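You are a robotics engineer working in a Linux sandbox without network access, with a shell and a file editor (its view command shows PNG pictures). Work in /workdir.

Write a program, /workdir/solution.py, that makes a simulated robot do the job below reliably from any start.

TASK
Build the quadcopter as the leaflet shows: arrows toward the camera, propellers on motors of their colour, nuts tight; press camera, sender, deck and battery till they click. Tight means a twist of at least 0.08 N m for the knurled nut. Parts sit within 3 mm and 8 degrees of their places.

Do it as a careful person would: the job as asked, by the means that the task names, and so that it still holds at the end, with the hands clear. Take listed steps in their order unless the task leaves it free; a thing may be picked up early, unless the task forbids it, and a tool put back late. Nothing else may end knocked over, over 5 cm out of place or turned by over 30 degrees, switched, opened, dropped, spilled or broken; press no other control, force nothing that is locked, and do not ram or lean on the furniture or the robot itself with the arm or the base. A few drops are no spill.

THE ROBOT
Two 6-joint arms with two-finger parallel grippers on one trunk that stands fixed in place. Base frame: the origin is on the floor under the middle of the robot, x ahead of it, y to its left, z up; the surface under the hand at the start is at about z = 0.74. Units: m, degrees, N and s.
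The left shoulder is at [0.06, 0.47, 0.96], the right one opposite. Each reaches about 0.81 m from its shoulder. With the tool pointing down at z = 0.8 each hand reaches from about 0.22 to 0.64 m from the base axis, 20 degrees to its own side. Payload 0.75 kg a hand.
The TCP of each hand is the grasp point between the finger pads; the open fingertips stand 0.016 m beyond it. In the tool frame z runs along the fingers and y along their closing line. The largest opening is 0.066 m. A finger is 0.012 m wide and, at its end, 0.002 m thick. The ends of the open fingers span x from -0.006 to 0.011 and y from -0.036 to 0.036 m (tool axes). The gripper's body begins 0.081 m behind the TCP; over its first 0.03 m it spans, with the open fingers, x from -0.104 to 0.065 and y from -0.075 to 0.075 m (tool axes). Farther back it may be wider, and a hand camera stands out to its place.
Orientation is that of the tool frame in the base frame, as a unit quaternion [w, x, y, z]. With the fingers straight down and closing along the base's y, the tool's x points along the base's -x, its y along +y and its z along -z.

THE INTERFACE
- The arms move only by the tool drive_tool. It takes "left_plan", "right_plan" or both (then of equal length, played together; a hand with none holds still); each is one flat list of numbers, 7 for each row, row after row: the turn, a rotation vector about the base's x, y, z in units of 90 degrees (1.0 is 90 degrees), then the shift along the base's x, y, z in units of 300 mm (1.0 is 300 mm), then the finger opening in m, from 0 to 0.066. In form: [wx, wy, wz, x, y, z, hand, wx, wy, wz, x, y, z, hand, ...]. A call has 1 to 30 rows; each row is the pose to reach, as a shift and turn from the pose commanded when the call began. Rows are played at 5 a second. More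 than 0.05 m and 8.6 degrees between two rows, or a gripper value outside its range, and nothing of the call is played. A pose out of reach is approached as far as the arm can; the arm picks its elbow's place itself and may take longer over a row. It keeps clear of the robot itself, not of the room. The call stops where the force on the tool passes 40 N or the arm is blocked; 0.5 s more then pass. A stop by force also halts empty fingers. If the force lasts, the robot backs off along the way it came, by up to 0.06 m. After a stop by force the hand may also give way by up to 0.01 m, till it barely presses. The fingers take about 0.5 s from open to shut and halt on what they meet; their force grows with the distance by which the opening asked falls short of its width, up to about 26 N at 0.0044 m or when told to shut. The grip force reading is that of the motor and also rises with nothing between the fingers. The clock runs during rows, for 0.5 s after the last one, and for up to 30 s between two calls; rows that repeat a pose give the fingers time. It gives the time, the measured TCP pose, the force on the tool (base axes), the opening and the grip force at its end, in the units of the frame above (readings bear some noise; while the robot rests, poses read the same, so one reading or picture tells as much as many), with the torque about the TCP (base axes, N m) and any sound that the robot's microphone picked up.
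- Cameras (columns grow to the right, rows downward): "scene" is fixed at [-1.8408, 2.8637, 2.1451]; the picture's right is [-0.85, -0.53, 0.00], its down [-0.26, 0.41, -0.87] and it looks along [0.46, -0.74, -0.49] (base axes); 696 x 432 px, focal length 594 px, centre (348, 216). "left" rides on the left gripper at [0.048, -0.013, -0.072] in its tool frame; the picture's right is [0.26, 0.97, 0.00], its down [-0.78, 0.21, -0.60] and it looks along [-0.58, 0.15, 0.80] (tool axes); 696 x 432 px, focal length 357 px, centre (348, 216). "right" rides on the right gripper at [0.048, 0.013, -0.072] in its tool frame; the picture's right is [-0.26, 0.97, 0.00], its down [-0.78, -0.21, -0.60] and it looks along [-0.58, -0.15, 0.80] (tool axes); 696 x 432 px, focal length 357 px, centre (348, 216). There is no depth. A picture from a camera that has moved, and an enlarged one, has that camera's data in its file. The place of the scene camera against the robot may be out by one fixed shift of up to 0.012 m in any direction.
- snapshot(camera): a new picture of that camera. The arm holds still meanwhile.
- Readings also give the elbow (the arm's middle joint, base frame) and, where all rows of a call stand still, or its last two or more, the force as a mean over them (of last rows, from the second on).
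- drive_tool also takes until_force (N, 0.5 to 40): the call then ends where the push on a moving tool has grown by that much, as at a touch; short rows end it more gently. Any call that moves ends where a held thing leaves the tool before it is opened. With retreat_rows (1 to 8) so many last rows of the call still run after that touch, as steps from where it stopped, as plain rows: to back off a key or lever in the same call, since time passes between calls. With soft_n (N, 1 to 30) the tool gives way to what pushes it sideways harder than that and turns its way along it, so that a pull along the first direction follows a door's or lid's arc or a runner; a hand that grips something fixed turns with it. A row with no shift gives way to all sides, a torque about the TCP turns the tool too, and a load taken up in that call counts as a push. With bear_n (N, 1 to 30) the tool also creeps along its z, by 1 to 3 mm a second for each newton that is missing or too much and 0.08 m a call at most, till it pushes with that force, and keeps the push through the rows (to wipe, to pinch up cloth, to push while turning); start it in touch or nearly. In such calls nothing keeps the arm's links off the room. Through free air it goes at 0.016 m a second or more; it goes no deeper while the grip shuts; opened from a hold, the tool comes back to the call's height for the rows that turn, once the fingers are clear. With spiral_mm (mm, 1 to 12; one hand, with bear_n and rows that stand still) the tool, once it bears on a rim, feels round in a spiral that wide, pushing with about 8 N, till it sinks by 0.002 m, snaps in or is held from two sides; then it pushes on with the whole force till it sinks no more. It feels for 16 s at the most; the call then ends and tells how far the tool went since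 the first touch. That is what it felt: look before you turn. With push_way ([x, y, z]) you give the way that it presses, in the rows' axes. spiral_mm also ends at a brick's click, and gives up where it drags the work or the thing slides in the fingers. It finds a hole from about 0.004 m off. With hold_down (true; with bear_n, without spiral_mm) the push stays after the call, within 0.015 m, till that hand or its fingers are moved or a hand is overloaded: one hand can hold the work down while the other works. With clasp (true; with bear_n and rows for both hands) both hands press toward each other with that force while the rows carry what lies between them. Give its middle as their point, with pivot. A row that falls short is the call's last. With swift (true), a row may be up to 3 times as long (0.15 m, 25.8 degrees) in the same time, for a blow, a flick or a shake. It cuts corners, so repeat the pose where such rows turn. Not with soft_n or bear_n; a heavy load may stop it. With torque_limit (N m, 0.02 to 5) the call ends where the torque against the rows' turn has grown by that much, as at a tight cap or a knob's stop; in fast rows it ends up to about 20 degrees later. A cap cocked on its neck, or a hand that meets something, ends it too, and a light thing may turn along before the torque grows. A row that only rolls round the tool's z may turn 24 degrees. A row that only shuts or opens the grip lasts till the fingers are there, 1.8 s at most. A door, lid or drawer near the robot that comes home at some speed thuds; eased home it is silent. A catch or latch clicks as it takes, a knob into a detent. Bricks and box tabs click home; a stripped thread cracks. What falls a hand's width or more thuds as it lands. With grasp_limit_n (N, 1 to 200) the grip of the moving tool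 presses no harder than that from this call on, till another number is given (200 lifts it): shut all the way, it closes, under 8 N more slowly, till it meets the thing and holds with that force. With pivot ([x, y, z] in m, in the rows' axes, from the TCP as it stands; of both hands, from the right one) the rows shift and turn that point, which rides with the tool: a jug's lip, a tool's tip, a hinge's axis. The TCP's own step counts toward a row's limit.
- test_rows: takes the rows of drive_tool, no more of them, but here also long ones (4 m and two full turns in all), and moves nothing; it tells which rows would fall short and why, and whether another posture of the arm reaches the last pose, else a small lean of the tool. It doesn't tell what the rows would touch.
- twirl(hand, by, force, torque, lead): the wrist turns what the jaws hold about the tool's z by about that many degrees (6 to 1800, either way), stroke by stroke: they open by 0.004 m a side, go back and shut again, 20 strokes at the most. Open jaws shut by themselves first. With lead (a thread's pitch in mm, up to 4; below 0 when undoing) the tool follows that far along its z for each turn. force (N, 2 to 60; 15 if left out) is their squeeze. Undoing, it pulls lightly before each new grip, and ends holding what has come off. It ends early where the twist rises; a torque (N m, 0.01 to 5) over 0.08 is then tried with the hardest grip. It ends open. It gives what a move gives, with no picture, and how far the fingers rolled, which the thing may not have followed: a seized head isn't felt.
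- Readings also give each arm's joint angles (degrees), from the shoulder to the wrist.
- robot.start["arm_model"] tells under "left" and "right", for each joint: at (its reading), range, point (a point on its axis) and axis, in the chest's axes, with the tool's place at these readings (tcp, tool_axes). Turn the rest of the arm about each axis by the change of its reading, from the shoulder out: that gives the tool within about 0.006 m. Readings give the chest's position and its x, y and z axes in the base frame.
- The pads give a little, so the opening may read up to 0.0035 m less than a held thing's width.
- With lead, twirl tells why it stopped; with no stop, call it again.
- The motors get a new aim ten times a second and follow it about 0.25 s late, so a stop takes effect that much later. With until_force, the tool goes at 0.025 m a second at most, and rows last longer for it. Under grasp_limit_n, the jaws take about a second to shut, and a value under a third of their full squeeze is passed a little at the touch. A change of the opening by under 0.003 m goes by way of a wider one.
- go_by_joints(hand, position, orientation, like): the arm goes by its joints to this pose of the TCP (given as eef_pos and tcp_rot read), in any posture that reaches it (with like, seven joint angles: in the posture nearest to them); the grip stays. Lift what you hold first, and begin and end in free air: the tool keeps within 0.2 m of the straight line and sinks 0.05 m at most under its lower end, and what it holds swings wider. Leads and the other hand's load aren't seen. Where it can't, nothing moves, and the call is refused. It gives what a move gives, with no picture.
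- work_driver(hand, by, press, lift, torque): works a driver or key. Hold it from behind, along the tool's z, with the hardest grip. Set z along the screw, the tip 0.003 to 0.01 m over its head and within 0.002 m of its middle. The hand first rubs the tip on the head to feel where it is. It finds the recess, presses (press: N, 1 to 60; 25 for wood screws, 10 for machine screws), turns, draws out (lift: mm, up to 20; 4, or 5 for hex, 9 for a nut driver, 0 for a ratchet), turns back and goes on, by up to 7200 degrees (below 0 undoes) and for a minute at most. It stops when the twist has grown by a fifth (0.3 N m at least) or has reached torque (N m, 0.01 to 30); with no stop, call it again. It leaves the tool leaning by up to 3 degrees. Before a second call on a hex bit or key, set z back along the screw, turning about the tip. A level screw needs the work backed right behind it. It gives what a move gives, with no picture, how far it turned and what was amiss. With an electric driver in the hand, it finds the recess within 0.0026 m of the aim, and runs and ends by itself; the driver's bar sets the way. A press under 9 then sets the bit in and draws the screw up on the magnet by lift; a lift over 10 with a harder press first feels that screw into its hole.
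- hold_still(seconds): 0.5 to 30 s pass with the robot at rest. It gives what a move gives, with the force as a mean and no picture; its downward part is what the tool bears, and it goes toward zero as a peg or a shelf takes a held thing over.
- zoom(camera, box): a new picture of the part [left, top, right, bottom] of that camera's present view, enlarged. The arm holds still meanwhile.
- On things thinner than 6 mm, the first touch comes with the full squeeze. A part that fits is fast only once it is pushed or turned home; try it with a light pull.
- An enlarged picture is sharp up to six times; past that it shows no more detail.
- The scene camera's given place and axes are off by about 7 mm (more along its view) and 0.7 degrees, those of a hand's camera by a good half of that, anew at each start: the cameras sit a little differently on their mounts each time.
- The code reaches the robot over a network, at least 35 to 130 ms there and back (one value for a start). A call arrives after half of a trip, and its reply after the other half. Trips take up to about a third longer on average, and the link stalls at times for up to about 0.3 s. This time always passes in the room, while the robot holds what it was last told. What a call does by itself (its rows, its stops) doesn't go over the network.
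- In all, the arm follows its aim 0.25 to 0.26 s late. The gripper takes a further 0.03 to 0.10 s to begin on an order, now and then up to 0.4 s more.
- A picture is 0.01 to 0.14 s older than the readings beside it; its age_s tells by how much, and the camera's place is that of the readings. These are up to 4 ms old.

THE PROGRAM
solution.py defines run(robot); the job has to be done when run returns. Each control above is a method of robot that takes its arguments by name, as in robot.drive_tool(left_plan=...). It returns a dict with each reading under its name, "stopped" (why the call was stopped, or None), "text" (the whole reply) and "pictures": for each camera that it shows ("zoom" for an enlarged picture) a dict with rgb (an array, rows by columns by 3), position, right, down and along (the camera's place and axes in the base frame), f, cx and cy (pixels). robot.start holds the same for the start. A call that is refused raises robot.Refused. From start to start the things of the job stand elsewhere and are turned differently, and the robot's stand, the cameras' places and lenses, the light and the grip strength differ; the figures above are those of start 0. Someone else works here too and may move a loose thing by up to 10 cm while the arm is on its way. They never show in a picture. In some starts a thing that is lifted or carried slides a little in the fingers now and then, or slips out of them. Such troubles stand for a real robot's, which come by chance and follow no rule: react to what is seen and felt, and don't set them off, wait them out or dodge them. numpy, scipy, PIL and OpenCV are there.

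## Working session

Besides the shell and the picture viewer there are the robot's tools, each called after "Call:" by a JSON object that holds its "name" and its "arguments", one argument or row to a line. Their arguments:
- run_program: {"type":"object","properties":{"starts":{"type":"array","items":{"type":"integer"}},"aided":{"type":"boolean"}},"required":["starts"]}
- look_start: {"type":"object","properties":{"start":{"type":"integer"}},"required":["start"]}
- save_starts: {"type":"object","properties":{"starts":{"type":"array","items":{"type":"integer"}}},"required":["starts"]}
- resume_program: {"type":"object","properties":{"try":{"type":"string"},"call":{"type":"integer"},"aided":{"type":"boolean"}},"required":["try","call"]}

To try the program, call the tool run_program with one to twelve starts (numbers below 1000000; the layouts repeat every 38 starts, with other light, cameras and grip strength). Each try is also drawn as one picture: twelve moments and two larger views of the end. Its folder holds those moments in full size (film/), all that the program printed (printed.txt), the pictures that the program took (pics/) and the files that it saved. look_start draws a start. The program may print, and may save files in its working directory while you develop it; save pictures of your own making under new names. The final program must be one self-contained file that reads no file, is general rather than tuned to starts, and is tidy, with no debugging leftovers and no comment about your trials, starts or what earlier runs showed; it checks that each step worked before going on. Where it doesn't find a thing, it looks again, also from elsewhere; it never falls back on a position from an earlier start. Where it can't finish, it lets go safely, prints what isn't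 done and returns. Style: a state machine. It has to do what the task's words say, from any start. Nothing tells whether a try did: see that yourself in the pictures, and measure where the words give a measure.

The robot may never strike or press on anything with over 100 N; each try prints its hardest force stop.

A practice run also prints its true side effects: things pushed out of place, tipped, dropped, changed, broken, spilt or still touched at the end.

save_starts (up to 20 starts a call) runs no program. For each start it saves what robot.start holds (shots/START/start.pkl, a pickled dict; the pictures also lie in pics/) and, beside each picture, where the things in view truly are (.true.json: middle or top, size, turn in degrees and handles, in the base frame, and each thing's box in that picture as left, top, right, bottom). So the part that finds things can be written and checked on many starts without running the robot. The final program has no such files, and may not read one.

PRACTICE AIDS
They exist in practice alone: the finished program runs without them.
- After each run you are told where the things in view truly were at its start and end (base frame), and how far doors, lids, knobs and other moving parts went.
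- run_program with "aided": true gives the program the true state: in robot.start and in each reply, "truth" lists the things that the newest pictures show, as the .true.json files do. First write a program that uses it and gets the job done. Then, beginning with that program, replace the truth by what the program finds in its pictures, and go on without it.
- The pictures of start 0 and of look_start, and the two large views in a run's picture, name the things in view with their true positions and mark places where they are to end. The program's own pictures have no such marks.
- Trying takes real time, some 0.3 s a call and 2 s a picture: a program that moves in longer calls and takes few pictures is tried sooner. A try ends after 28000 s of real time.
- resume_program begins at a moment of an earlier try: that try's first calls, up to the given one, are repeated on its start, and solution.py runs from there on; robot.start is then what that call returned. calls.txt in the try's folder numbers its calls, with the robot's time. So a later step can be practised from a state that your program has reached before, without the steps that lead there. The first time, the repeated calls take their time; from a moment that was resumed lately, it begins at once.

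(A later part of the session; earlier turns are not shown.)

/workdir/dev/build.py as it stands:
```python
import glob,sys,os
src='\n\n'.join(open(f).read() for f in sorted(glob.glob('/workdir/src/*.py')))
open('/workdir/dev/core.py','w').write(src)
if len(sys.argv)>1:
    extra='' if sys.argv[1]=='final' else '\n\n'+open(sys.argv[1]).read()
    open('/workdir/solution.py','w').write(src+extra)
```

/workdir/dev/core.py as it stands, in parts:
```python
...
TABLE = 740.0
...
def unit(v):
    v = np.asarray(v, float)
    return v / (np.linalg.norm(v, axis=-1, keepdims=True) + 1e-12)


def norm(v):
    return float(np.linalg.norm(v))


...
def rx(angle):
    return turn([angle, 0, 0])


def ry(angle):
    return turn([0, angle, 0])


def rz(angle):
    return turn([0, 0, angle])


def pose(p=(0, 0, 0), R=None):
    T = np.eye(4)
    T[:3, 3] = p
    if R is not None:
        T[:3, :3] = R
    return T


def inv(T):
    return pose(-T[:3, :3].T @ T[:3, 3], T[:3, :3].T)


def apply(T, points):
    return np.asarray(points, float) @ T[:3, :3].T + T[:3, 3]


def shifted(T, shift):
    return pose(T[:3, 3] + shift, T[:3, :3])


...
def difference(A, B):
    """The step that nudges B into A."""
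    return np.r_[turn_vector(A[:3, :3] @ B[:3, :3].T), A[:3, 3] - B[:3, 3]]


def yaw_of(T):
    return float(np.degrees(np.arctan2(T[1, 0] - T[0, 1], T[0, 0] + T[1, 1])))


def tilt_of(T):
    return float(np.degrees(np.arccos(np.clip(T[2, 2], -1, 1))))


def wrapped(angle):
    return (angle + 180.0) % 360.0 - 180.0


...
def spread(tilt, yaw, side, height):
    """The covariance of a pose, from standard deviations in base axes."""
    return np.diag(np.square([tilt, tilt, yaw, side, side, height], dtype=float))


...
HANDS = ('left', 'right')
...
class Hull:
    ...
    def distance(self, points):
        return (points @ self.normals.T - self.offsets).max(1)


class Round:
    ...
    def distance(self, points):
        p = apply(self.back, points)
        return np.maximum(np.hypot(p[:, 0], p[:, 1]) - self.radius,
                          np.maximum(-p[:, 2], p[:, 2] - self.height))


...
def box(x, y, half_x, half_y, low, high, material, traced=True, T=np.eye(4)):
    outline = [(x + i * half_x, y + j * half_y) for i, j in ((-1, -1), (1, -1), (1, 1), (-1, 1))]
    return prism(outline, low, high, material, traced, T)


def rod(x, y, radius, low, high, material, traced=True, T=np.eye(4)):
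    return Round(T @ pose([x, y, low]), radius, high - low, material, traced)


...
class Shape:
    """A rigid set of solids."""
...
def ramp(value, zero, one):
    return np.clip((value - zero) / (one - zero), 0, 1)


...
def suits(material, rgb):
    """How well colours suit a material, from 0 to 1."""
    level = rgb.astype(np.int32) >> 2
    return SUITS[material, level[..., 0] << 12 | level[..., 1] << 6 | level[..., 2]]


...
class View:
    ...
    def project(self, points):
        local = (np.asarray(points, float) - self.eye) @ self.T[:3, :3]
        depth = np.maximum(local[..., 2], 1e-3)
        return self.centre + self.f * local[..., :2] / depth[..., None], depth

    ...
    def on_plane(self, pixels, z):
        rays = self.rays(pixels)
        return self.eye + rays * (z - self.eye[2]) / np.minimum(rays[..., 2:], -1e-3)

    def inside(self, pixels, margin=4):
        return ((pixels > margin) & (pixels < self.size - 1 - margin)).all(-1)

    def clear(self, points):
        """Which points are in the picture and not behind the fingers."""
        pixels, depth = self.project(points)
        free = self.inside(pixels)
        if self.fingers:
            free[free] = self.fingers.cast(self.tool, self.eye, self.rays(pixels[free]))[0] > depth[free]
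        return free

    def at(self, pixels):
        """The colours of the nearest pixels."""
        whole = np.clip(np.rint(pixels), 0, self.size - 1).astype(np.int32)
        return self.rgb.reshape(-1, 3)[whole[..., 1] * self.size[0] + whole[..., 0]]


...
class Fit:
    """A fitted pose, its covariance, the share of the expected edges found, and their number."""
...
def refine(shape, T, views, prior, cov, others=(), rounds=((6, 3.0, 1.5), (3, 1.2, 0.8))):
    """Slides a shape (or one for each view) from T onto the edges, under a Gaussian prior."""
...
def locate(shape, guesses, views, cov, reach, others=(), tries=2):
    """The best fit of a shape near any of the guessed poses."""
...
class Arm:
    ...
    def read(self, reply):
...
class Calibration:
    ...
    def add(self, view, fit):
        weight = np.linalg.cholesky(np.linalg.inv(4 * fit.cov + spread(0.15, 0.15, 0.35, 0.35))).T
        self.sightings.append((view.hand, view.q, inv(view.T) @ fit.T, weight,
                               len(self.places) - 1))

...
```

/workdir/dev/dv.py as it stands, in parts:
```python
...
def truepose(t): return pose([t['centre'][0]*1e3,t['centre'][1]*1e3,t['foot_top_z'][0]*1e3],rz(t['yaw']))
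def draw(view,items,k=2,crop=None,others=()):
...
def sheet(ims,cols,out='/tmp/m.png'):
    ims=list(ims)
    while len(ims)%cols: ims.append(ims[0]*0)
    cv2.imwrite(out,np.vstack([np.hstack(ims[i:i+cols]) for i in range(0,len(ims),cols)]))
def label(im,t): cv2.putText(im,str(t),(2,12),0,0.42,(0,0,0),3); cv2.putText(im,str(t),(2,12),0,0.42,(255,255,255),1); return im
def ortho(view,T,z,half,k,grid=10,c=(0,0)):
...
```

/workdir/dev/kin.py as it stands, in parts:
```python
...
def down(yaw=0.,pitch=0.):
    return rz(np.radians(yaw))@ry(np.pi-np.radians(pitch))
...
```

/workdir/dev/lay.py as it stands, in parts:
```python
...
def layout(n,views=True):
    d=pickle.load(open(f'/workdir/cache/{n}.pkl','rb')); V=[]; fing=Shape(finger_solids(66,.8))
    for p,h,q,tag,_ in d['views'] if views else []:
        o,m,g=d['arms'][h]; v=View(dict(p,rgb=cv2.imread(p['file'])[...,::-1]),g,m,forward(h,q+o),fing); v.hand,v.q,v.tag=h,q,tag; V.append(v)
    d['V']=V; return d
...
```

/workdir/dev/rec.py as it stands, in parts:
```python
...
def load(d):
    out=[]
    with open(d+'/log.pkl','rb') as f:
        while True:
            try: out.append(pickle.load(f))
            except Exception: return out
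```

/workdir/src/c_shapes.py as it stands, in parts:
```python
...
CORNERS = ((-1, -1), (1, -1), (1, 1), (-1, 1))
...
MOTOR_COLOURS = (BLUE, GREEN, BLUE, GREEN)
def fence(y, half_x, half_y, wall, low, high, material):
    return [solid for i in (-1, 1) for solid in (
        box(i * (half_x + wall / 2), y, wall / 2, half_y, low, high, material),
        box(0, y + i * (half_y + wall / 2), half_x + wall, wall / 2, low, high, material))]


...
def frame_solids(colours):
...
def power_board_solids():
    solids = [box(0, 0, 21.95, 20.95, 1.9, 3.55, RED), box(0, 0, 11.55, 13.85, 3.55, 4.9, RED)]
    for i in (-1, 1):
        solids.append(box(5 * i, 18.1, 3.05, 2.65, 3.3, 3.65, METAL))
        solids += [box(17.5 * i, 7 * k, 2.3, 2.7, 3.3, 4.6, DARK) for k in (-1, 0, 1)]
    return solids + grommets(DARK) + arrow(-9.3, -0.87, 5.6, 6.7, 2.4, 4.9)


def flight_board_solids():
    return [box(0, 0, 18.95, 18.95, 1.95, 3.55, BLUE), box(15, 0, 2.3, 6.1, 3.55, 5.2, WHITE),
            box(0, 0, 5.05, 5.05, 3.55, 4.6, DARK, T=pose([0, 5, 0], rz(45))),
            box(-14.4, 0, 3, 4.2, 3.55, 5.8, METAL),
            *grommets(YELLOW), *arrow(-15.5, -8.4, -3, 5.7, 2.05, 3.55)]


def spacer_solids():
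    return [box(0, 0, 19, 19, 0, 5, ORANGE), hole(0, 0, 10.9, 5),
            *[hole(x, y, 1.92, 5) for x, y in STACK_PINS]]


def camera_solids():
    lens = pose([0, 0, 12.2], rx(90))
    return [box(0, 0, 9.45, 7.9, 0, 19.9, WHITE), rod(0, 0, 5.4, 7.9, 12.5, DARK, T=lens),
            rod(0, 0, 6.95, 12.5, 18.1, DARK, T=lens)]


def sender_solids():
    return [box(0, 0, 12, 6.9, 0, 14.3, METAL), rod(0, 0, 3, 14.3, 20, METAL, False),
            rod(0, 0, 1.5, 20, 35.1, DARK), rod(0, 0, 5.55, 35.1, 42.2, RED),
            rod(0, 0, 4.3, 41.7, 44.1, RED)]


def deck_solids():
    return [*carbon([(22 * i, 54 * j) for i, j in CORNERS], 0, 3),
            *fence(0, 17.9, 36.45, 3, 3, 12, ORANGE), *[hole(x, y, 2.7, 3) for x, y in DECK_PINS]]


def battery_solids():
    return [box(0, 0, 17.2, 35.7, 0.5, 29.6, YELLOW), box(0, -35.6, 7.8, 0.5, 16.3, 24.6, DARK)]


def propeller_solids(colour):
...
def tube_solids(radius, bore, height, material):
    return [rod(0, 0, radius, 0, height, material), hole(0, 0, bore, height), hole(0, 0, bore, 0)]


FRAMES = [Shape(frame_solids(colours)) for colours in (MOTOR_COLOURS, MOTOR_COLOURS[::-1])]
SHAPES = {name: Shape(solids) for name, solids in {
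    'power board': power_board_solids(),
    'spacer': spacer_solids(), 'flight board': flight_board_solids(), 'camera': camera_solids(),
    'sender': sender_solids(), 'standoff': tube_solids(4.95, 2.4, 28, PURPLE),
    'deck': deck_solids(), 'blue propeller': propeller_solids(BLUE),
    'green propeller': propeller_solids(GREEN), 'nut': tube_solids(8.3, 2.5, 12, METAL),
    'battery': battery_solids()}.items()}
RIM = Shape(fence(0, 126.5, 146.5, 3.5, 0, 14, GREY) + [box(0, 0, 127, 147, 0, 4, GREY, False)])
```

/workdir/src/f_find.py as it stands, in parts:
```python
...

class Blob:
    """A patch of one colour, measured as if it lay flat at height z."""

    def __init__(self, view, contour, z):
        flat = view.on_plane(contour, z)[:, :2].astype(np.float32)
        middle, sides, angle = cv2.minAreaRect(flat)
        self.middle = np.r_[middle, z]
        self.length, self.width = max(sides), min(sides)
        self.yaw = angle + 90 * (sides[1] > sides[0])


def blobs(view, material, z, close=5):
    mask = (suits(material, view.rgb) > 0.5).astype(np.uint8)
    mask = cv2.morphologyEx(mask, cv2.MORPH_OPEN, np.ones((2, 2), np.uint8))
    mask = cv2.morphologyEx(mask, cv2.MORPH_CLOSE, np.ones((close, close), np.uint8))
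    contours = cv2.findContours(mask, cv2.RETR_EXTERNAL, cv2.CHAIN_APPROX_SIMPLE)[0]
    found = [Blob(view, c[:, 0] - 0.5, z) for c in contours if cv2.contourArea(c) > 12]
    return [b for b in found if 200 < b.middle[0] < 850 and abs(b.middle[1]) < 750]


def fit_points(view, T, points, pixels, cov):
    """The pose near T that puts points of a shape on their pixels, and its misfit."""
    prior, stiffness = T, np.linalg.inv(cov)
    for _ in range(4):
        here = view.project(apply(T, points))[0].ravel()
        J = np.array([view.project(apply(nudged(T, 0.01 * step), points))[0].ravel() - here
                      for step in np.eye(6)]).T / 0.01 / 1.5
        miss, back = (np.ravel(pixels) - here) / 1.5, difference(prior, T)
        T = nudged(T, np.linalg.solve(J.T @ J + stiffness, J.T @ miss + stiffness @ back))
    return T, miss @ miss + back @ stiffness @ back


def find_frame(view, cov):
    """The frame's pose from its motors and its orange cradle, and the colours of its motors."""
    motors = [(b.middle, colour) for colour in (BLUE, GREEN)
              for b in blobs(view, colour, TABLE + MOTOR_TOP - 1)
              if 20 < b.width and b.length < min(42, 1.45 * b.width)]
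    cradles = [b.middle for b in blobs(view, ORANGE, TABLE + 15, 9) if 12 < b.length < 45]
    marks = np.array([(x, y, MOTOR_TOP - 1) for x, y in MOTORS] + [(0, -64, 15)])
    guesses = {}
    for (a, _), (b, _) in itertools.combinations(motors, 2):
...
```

View /tmp/m.png

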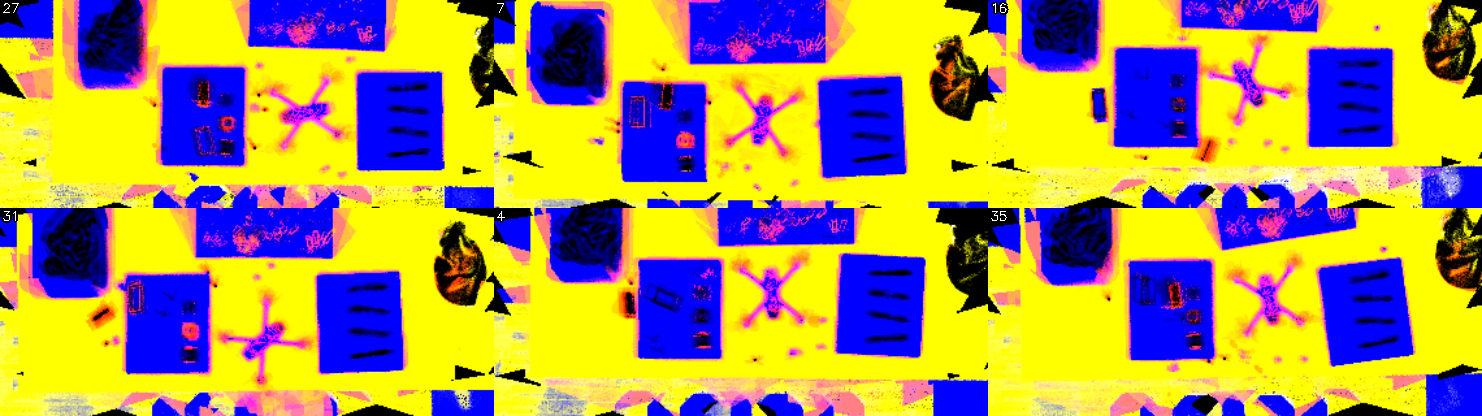

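```bash
cd /workdir; cat > src/h_room.py <<'E'
# ---------------------------------------------------------------------------- the table

MAP_CORNER, MAP_SIZE, COARSE = np.array([100.0, -760.0]), np.array([760, 1520]), 4


def table_survey(views):
    """Coarse maps of the table: how often each cell was seen, as wood, and as a step along x."""
    cells = np.stack(np.meshgrid(*map(np.arange, MAP_SIZE // COARSE), indexing='ij'), -1)
    points = np.dstack([MAP_CORNER + COARSE * (cells + 0.5), np.full(cells.shape[:2], TABLE)])
    seen, wood, step = np.zeros((3, *cells.shape[:2]), np.float32)
    for view in views:
        free = view.clear(points) & (unit(view.eye - points)[..., 2] > 0.5)
        here, nearer, farther = (view.at(view.project(points[free] + [x, 0, 0])[0])
                                 for x in (0, -3, 3))
        seen[free] += 1
        wood[free] += suits(WOOD, here)
        step[free] += suits(WOOD, farther) * ramp(
            np.linalg.norm(np.float32(farther) - nearer, axis=1), 8, 25)
    return seen, wood, step


def find_trays(views, wood_share):
    """The poses of the left and the right tray, as rectangles of grey within wood."""
    cells = COARSE * np.stack(np.meshgrid(*[np.arange(-54, 55)] * 2, indexing='ij'), -1)
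    best, best_yaw = np.zeros((2, *wood_share.shape))
    for yaw in np.arange(-180, 0, 2.0):
        beyond = (np.abs(cells @ rz(yaw)[:2, :2]) - TRAY).max(-1)
        border = np.float32(np.sign(beyond) * (np.abs(beyond) < 14))
        score = cv2.filter2D(wood_share - 0.5, -1, border / np.abs(border).sum())
        best_yaw[score > best] = yaw
        best = np.maximum(best, score)
    trays, cov = [], spread(0.05, 3, 6, 0.3)
    for _ in HANDS:
        i, j = np.unravel_index(best.argmax(), best.shape)
        best[:, max(0, j - 60):j + 60] = 0
        T = pose([*MAP_CORNER + COARSE * np.array([i + 0.5, j + 0.5]), TABLE], rz(best_yaw[i, j]))
        near = sorted(views, key=lambda view: -view.inside(
            view.project(apply(T, RIM.corners))[0]).mean())
        trays.append(refine(RIM, T, near[:4], T, cov).T)
    return sorted(trays, key=lambda T: -T[1, 3])


def find_table_edge(step_share, trays):
    """The table's near edge as x at y = 0 and its slope. It is at least as near as the trays."""
    limit = min(apply(T, RIM.corners)[:, 0].min() for T in trays)
    y = np.arange(-500, 500, COARSE)
    best = 0.35, limit, 0.0
    for x, slope in itertools.product(np.arange(limit - 150, limit, 2), np.arange(-0.1, 0.1, 0.005)):
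        i, j = ((np.c_[x + slope * y, y] - MAP_CORNER) // COARSE).astype(int).clip(0).T
        best = max(best, (step_share[i, j].mean(), x, slope))
    return best
E
sed -i 's/^RIM = .*/TRAY = np.array([130.0, 150.0])\nRIM = Shape(fence(0, *TRAY - 3.5, 3.5, 0, 14, GREY) + [box(0, 0, *TRAY - 3, 0, 4, GREY, False)])/' src/c_shapes.py
python dev/build.py; cd dev; python - <<'E'
from lay import *
out=[]
for n in range(38):
    d=layout(n); t=time.time(); N,w,s=table_survey(d['V']); tr=find_trays(d['V'],w/N.clip(1)); e=find_table_edge(s/N.clip(1),tr)
    Ft=truepose([t for t in d['truth'] if 'frame' in t['name']][0]); X=d['F']@inv(Ft); er=[]
    for T,k in zip(tr,('electronics tray','propeller tray')):
        for q in d['truth']:
            if k in q['name']: er+=list(difference(T,truepose(q))[2:5]-difference(d['F'],Ft)[2:5])
    pickle.dump((N,w,s,tr),open(f'../cache/room{n}.pkl','wb'))
    out.append(f'{n}: {e[0]:.2f} {e[1]:.0f} {e[2]:.2f} e{np.abs(er+[0]).max():.0f}')
print(' | '.join(out),time.time()-t)
ims=[]
for n in (27,16):
    d=layout(n); T=pickle.load(open(f'../cache/room{n}.pkl','rb'))[3][0]
    c=(-70,55) if n==27 else (-70,-80); v=max(d['V'],key=lambda v:v.clear(apply(T,[[c[0]+a,c[1]+b,4] for a in(-40,0,40) for b in(-40,0,40)])).mean()+unit(v.eye-apply(T,[*c,0]))[2])
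    ims.append(ortho(v,T,11,75,3.2,c=c))
sheet(ims,2)
E
```

```text
0: 0.97 252 -0.00 e3 | 1: 0.99 255 0.00 e3 | 2: 0.93 248 -0.01 e5 | 3: 1.00 307 0.00 e2 | 4: 0.98 297 0.01 e5 | 5: 0.98 254 0.01 e4 | 6: 1.00 254 -0.01 e3 | 7: 0.92 204 0.01 e2 | 8: 1.00 249 -0.00 e5 | 9: 0.97 311 0.00 e3 | 10: 0.98 256 -0.00 e4 | 11: 0.99 250 0.01 e4 | 12: 0.98 249 0.01 e3 | 13: 0.94 243 0.01 e3 | 14: 0.99 299 0.00 e3 | 15: 0.95 255 0.01 e5 | 16: 0.98 312 0.00 e2 | 17: 0.95 253 0.01 e3 | 18: 0.96 248 -0.00 e4 | 19: 0.35 -47 0.00 e608 | 20: 0.96 254 -0.00 e3 | 21: 1.00 301 -0.00 e4 | 22: 0.97 256 -0.00 e5 | 23: 0.98 260 -0.01 e5 | 24: 1.00 253 0.01 e2 | 25: 0.94 247 0.00 e0 | 26: 0.97 249 0.01 e5 | 27: 0.99 252 0.01 e4 | 28: 1.00 255 0.00 e2 | 29: 0.92 255 0.01 e5 | 30: 0.94 247 0.01 e6 | 31: 0.96 256 -0.00 e3 | 32: 1.00 304 0.00 e3 | 33: 1.00 252 0.02 e5 | 34: 0.98 303 0.00 e3 | 35: 1.00 299 -0.01 e5 | 36: 0.98 250 -0.01 e0 | 37: 0.98 251 0.00 e1 1.5147342681884766
```

View /tmp/m.png

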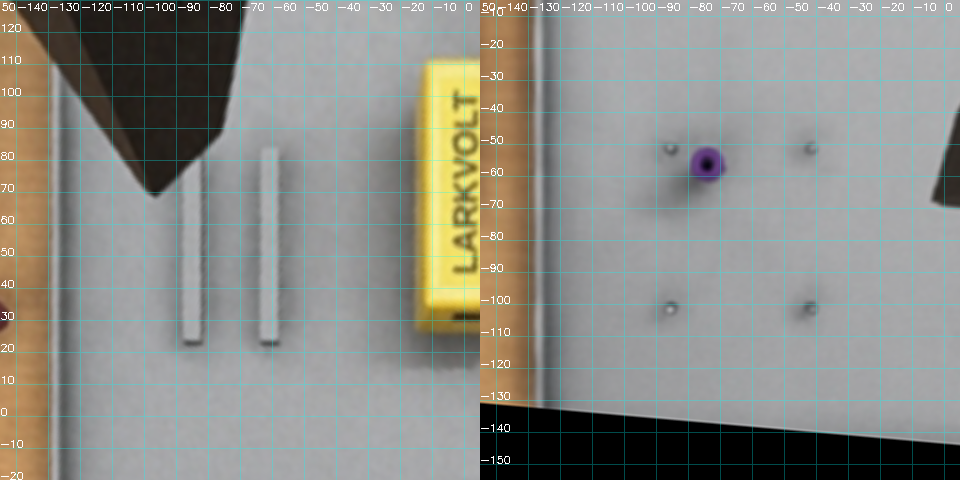

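```bash
cd /workdir/dev; python - <<'E'
from lay import *
N,w,s,tr=pickle.load(open('../cache/room19.pkl','rb')); d=layout(19); print([T[:3,3] for T in tr],[a[2] for a in d['arms'].values()])
im=np.stack([w/N.clip(1)*255]*3,-1).astype(np.uint8)[::-1,::-1]
sheet([cv2.resize(im,(400,220))]+[cv2.resize(d['V'][k].rgb[...,::-1],(350,220)) for k in(5,16)],3)
E
```

```text
[array([ 455.42, -372.06,  739.01]), array([ 103.72, -703.16,  739.84])] [array([0.95, 1.  , 1.01]), array([0.95, 1.  , 1.07])]
```

View /tmp/m.png

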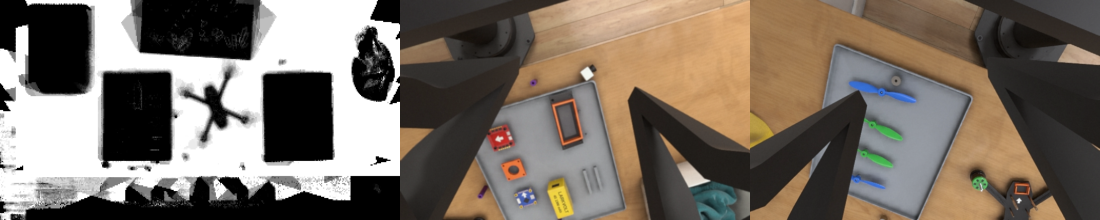

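```bash
cd /workdir/dev; python - <<'E'
from lay import *
N,w,s,tr=pickle.load(open('../cache/room19.pkl','rb')); ws=w/N.clip(1)
cells = COARSE * np.stack(np.meshgrid(*[np.arange(-54, 55)] * 2, indexing='ij'), -1)
for rep in range(3):
  o=[]
  for yaw in np.arange(-180,0,2.):
    beyond = (np.abs(cells @ rz(yaw)[:2, :2]) - TRAY).max(-1); border = np.float32(np.sign(beyond) * (np.abs(beyond) < 14))
    sc=cv2.filter2D(ws - 0.5, -1, border / np.abs(border).sum()); o.append(sc.max())
  print(np.nanmax(o),np.argmax(o),np.isnan(o).sum(),sc.dtype,cv2.__version__)
d=layout(19); print([T[:3,3] for T in find_trays(d['V'],ws)])
E
```

```text
0.37090972 46 0 float32 4.12.0
0.37090972 46 0 float32 4.12.0
0.37090972 46 0 float32 4.12.0
[array([ 455.42, -372.06,  739.01]), array([ 103.72, -703.16,  739.84])]
```

```bash
cd /workdir; python - <<'E'
f='src/h_room.py'; s=open(f).read()
s=s.replace("(np.abs(beyond) < 14))","(np.abs(beyond) < 20))").replace("""border / np.abs(border).sum())""","""border / np.abs(border).sum(),
                             borderType=cv2.BORDER_CONSTANT)""")
open(f,'w').write(s)
f='src/c_shapes.py'; s=open(f).read()
s=s[:s.index('FRAMES = [')]+'''FRAMES = [Shape(frame_solids(colours)) for colours in (MOTOR_COLOURS, MOTOR_COLOURS[::-1])]
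TRAY = np.array([130.0, 150.0])
RIM = Shape(fence(0, *TRAY - 3.2, 3.2, 0, 14, GREY) + [box(0, 0, *TRAY - 3, 0, 4, GREY, False)])
ELECTRONICS_RESTS = Shape([*[box(x, 54, 3, 30, 4, 11, GREY) for x in (-87, -63)],
                           *[box(70, y, 10, 10, 4, 11, GREY) for y in (-95, -25, 45)],
                           *[rod(x, y, 2, 4, 14, GREY) for x in (-90, -46) for y in (-100, -50)]])


class Kind:
    """What there is to know about one kind of part.

    mark: the colour that gives it away, where that is, and the size range of its patch.
    period: the turn after which it looks the same; reversible: so it does upside down.
    rests: the ways it can lie besides upright.
    holds: (closing axis, width, fingertip heights with the best first).
    entry: how far above its seat it meets the first pin or wall.
    """

    def __init__(self, name, solids, mark, holds, entry, period=360, reversible=False, rests=(),
                 clicks=False):
        self.name, self.shape, self.holds, self.entry = name, Shape(solids), holds, entry
        self.colour, self.mark, self.sizes = mark[0], np.array(mark[1], float), mark[2:]
        self.period, self.reversible, self.clicks = period, reversible, clicks
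        self.rests = [np.eye(3), *rests]
        self.height = self.shape.corners[:, 2].max()


POWER_BOARD = Kind('power board', power_board_solids(), (RED, (0, 0, 4), 30, 62),
                   [(0, 43.9, (-0.5, 0.8)), (1, 41.9, (-0.5, 0.8))], 21)
SPACER = Kind('spacer', spacer_solids(), (ORANGE, (0, 0, 3), 30, 60),
              [(0, 38, (1.5,)), (1, 38, (1.5,))], 15.4, period=90)
FLIGHT_BOARD = Kind('flight board', flight_board_solids(), (BLUE, (0, 0, 3), 25, 56),
                    [(0, 37.9, (-0.5, 0.8)), (1, 37.9, (-0.5, 0.8))], 10.4)
CAMERA = Kind('camera', camera_solids(), (WHITE, (0, 0, 10), 12, 45),
              [(0, 18.9, (12, 15.5))], 7.8, rests=(rx(-90), ry(90), ry(-90), ry(180)), clicks=True)
SENDER = Kind('sender', sender_solids(), (RED, (0, 0, 40), 7, 24),
              [(0, 24, (8, 11)), (1, 13.8, (8, 11))], 4.9, period=180, rests=(rx(90), ry(90)),
              clicks=True)
STANDOFF = Kind('standoff', tube_solids(4.95, 2.4, 28, PURPLE), (PURPLE, (0, 0, 14), 7, 60),
                [(None, 9.9, (18, 22))], 35, period=0, reversible=True, rests=(rx(90),))
DECK = Kind('deck', deck_solids(), (ORANGE, (0, 0, 8), 65, 105), [(0, 41.8, (6, 8.5))], 7,
            period=180, clicks=True)
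PROPELLERS = {colour: Kind(name + ' propeller', propeller_solids(colour),
                           (colour, (0, 0, 4), 105, 145), [(1, 13.7, (3,))], 17, period=180)
              for name, colour in (('blue', BLUE), ('green', GREEN))}
NUT = Kind('nut', tube_solids(8.3, 2.5, 12, METAL), (HOLE, (0, 0, 12), 1.5, 10),
           [(None, 16.6, (4, 7.5))], 9, period=0, reversible=True)
BATTERY = Kind('battery', battery_solids(), (YELLOW, (0, 0, 18), 62, 115), [(0, 34.4, (16, 21))], 9,
               clicks=True)
KIT = {BATTERY: 1, DECK: 1, POWER_BOARD: 1, SPACER: 1, FLIGHT_BOARD: 1, PROPELLERS[BLUE]: 2,
       PROPELLERS[GREEN]: 2, SENDER: 1, STANDOFF: 4, CAMERA: 1, NUT: 4}
'''
open(f,'w').write(s)
f='src/f_find.py'; s=open(f).read()
a=s.index('class Blob'); b=s.index('def fit_points')
s=s[:a]+'''class Blob:
    """A patch of one colour, measured as if it lay flat at height z."""

    def __init__(self, view, contour, z):
        middle, sides, _ = cv2.minAreaRect(np.float32(view.on_plane(contour, z)[:, :2]))
        self.middle = np.r_[middle, z]
        self.length, self.width = max(sides), min(sides)


def morph(image, operation, size):
    return cv2.morphologyEx(image, operation, np.ones((size, size), np.uint8))


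def blobs(view, material, z, close=5):
    if material == HOLE:
        grey = cv2.cvtColor(view.rgb, cv2.COLOR_RGB2GRAY)
        mask = np.uint8(grey < 0.62 * morph(grey, cv2.MORPH_CLOSE, 13) - 8)
    elif material == WHITE:
        palest = view.rgb.min(2)
        mask = np.uint8((morph(palest, cv2.MORPH_TOPHAT, 61) > 30) & (suits(WHITE, view.rgb) > 0.5))
        mask = morph(mask, cv2.MORPH_OPEN, 7)
    else:
        mask = morph(np.uint8(suits(material, view.rgb) > 0.5), cv2.MORPH_OPEN, 2)
        mask = morph(mask, cv2.MORPH_CLOSE, close)
    contours = cv2.findContours(mask, cv2.RETR_EXTERNAL, cv2.CHAIN_APPROX_SIMPLE)[0]
    found = [Blob(view, c[:, 0], z) for c in contours
             if cv2.contourArea(c) > (1 if material == HOLE else 12)]
    return [b for b in found if 180 < b.middle[0] < 850 and abs(b.middle[1]) < 750]


def marks(kind, views, z=TABLE + 15):
    """The points where the sight lines to a kind's colour patches meet, likeliest first."""
    lines = [(i, view.eye, b.middle) for i, view in enumerate(views)
             for b in blobs(view, kind.colour, z) if kind.sizes[0] < b.length < kind.sizes[1]
             and unit(view.eye - b.middle)[2] > 0.55]
    if not lines:
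        return []
    source, eyes, middles = map(np.array, zip(*lines))
    levels = TABLE + np.arange(2.0, 70, 2)
    points = eyes + (middles - eyes) * ((levels[:, None] - eyes[:, 2]) / (z - eyes[:, 2]))[..., None]
    radius = 2.5 + 0.1 * kind.sizes[1]
    votes = np.zeros(points.shape[:2])
    for level, vote in zip(points, votes):
        a, b = cKDTree(level).query_pairs(radius, output_type='ndarray').T
        worth = (1 - np.linalg.norm(level[a] - level[b], axis=1) / radius) * (source[a] != source[b])
        np.add.at(vote, np.r_[a, b], np.r_[worth, worth])
    found = []
    while votes.max() > 0.3:
        level, line = np.unravel_index(votes.argmax(), votes.shape)
        members = np.linalg.norm(points[level] - points[level, line], axis=1) < radius
        if votes[:, members].any(0).sum() > 1:
            found.append(np.median(points[level, members], axis=0))
        votes[:, members] = 0
    return found


def best_views(views, point, radius, count):
    """The views that show the surroundings of a point best."""
    ring = point + radius * np.array([(0, 0, 0), *[(0.6 * i, 0.6 * j, 0) for i, j in CORNERS]])
    worth = [view.clear(ring).mean() ** 3 * unit(view.eye - point)[2] ** 2 for view in views]
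    return [views[i] for i in np.argsort(worth)[::-1][:count] if worth[i] > 0.1]


def fit_part(kind, point, views):
    """The best fit of a part, lying in any way, whose mark is at this point."""
    views = best_views(views, point, kind.shape.radius, 4)
    best, cov = Fit(pose(point), None), spread(4, 10, 4, 4)
    for rest in kind.rests if views else ():
        upright = rest[2, 2] > 0.5
        turns = [rz(yaw) @ rest for yaw in range(0, (kind.period or 1) if upright else 360, 12)]
        guesses = [pose(point - R @ kind.mark, R) for R in turns]
        if kind.colour == WHITE:
            guesses = [shifted(T, [0, 0, -7]) for T in guesses]
        fit = locate(kind.shape, guesses, views, cov, 5, tries=4 if upright else 2)
        if fit.quality > best.quality + 0.03 * (tilt_of(best.T) < 45):
            best = fit
    return best


'''+s[b:]
open(f,'w').write(s)
E
python dev/build.py; cd dev; cat > t_det.py <<'E'
from lay import *
NAMES={'power board':'red power board','spacer':'orange stack spacer','flight board':'blue flight board','camera':'white flight camera','sender':'silver video sender','standoff':'purple standoff','deck':'top deck','battery':'yellow flight battery','nut':'knurled nut','blue propeller':'blue propeller','green propeller':'green propeller'}
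if __name__=='__main__':
  for n in map(int,sys.argv[1:]):
    d=layout(n); V=d['V']; N,w,s=table_survey(V); tr=find_trays(V,w/N.clip(1)); pickle.dump((N,w,s,tr),open(f'../cache/room{n}.pkl','wb')); res=[]; things=[(FRAMES[0],d['F'])]
    for kind,c in KIT.items():
        t0=time.time(); M=marks(kind,V); t1=time.time(); got=[]
        for k,p in enumerate(M):
            if any(min(s.distance(apply(inv(T),[p]))[0] for s in S.solids)<3 for S,T in things): continue
            if len(got)>=c+6: break
            f=fit_part(kind,p,V); mid=apply(f.T,kind.shape.middle); tt=[t for t in d['truth'] if t['name']==NAMES[kind.name] and norm(np.array(t['centre'])*1e3-mid)<16]
            got.append(dict(n=n,kind=kind.name,k=k,p=p,T=f.T,q=f.quality,true=tt[0] if tt else None,nv=len(f.outlines),t=(t1-t0,time.time()-t1)))
        things+=[(kind.shape,g['T']) for g in sorted(got,key=lambda g:-g['q'])[:c]]; res+=got
    pickle.dump(res,open(f'../cache/det{n}.pkl','wb'))
E
cat > t_det_sum.py <<'E'
from t_det import *
R=[g for n in range(38) for g in pickle.load(open(f'../cache/det{n}.pkl','rb'))]
for kind,c in KIT.items():
    top=[];rest=[]
    for n in range(38):
        G=sorted([g for g in R if g['n']==n and g['kind']==kind.name],key=lambda g:-g['q']); top+=G[:c]; rest+=G[c:]
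        if len(G)<c: print('  MISSING',n)
    bad=[(g['n'],round(g['q'],2),round(tilt_of(g['T'])),round(wrapped(yaw_of(g['T'])-g['true']['yaw']))) for g in top if g['true'] and (abs(min(tilt_of(g['T']),180-tilt_of(g['T']) if kind.reversible else 999)-g['true'].get('tilt',0))>6 or (kind.period and tilt_of(g['T'])<45 and abs((yaw_of(g['T'])-g['true']['yaw']+kind.period/2)%kind.period-kind.period/2)>6))]
    print(kind.name,'top',np.percentile([g['q'] for g in top],[0,5,50]),'rest',len(rest),[(g['n'],float(round(g['q'],2))) for g in sorted(rest,key=lambda g:-g['q'])[:3]],'notruth',[g['n'] for g in top if not g['true'] and g['n'] not in(25,36)],'bad',str(bad).replace('np.float64',''),'t',np.mean([g['t'] for g in top+rest],0))
E
time (python t_det.py $(seq 0 18) & python t_det.py $(seq 19 37); wait); python t_det_sum.py
```

```text
battery top [0.22 0.31 0.53] rest 9 [(9, 0.6), (30, 0.59), (13, 0.48)] notruth [] bad [(0, (0.52), 1, -180), (1, (0.53), 1, 179), (2, (0.46), 2, -180), (3, (0.44), 0, -180), (5, (0.31), 17, -1), (11, (0.53), 1, 179), (12, (0.55), 1, 180), (13, (0.49), 1, 179), (16, (0.22), 1, -179), (17, (0.59), 2, 180), (19, (0.56), 1, -180), (20, (0.5), 1, -180), (21, (0.57), 1, -180), (23, (0.58), 1, -180), (24, (0.56), 1, 180), (25, (0.5), 0, 180), (27, (0.61), 1, 180), (32, (0.64), 0, -179), (33, (0.6), 0, 179), (35, (0.61), 0, -179), (36, (0.54), 1, -179), (37, (0.52), 0, -180)] t [0.12 0.27]
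deck top [0.25 0.25 0.43] rest 0 [] notruth [] bad [] t [0.11 0.37]
power board top [0.16 0.24 0.35] rest 5 [(23, 0.21), (30, 0.17), (14, 0.1)] notruth [] bad [(15, (0.16), 7, 0)] t [0.11 0.48]
spacer top [0.17 0.35 0.56] rest 58 [(20, 0.61), (26, 0.6), (24, 0.49)] notruth [] bad [] t [0.12 0.4 ]
flight board top [0.1  0.18 0.25] rest 35 [(6, 0.2), (23, 0.17), (35, 0.16)] notruth [] bad [(1, (0.22), 10, 1), (2, (0.25), 11, 2), (4, (0.21), 9, 0), (5, (0.21), 9, 1), (7, (0.26), 10, 1), (8, (0.17), 12, 2), (10, (0.27), 10, 1), (11, (0.27), 8, 0), (12, (0.1), 6, 78), (13, (0.21), 8, 0), (17, (0.25), 11, 1), (18, (0.2), 13, 2), (19, (0.2), 12, 1), (20, (0.28), 7, 1), (24, (0.19), 7, -2), (25, (0.24), 9, 0), (26, (0.26), 9, -1), (27, (0.28), 10, 0), (33, (0.21), 13, -2)] t [0.11 0.62]
  MISSING 10
  MISSING 19
blue propeller top [0.35 0.43 0.61] rest 0 [] notruth [] bad [(15, (0.35), 9, 173)] t [0.11 0.38]
green propeller top [0.35 0.41 0.59] rest 0 [] notruth [] bad [] t [0.11 0.41]
sender top [0.36 0.43 0.54] rest 63 [(27, 0.23), (21, 0.22), (12, 0.21)] notruth [] bad [] t [0.11 1.05]
  MISSING 30
standoff top [0.19 0.32 0.51] rest 9 [(9, 0.55), (25, 0.52), (9, 0.47)] notruth [] bad [(0, (0.45), 6, 49), (0, (0.19), 8, 101), (11, (0.29), 6, 59), (15, (0.28), 8, -157), (17, (0.47), 13, -35), (18, (0.3), 8, 138), (19, (0.33), 6, -34), (21, (0.35), 7, -43), (27, (0.52), 7, 137), (29, (0.31), 10, 79), (31, (0.43), 8, 5), (33, (0.37), 7, -121), (33, (0.29), 14, -66), (36, (0.33), 12, 143)] t [0.11 0.39]
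camera top [0.14 0.24 0.53] rest 228 [(12, 0.45), (24, 0.44), (13, 0.41)] notruth [0, 7, 13, 14, 16, 23, 26, 27, 28, 30, 31, 32] bad [] t [0.51 3.07]
nut top [0.32 0.38 0.64] rest 228 [(6, 0.45), (27, 0.44), (10, 0.44)] notruth [0, 1, 2, 3, 7, 8, 9, 9, 11, 12, 13, 13, 15, 15, 16, 17, 19, 19, 19, 20, 20, 21, 22, 23, 23, 23, 24, 24, 26, 26, 27, 28, 29, 30, 31, 32, 34, 34, 37] bad [(35, (0.66), 6, 11)] t [0.19 0.24]
real	4m41.573s
user	8m55.436s
sys	0m3.117s
```

```bash
cd /workdir/dev; cat > t_show.py <<'E'
from t_det import *
R=[g for n in range(38) for g in pickle.load(open(f'../cache/det{n}.pkl','rb'))]
K={k.name:k for k in KIT}; sel=[]
for name in sys.argv[3:]:
    kind=K[name]; c=KIT[kind]; top=[];rest=[]
    for n in range(38):
        G=sorted([g for g in R if g['n']==n and g['kind']==kind.name],key=lambda g:-g['q']); top+=G[:c]; rest+=G[c:]
    sel+=[(g,'') for g in sorted(top,key=lambda g:g['q'])[:int(sys.argv[1])]]+[(g,'R') for g in sorted(rest,key=lambda g:-g['q'])[:int(sys.argv[2])]]
ims=[]
for g,t in sel:
    kind=K[g['kind']]; v=best_views(layout(g['n'])['V'],g['p'],kind.shape.radius,4)[0]
    ims.append(label(draw(v,[(kind.shape,g['T'])],3,140),f"{t}{g['n']} {g['q']:.2f} z{g['p'][2]-740:.0f} k{g['k']}"))
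sheet(ims,10)
E
python t_show.py 3 2 battery spacer "flight board" standoff camera nut
```

```text
(no output)
```

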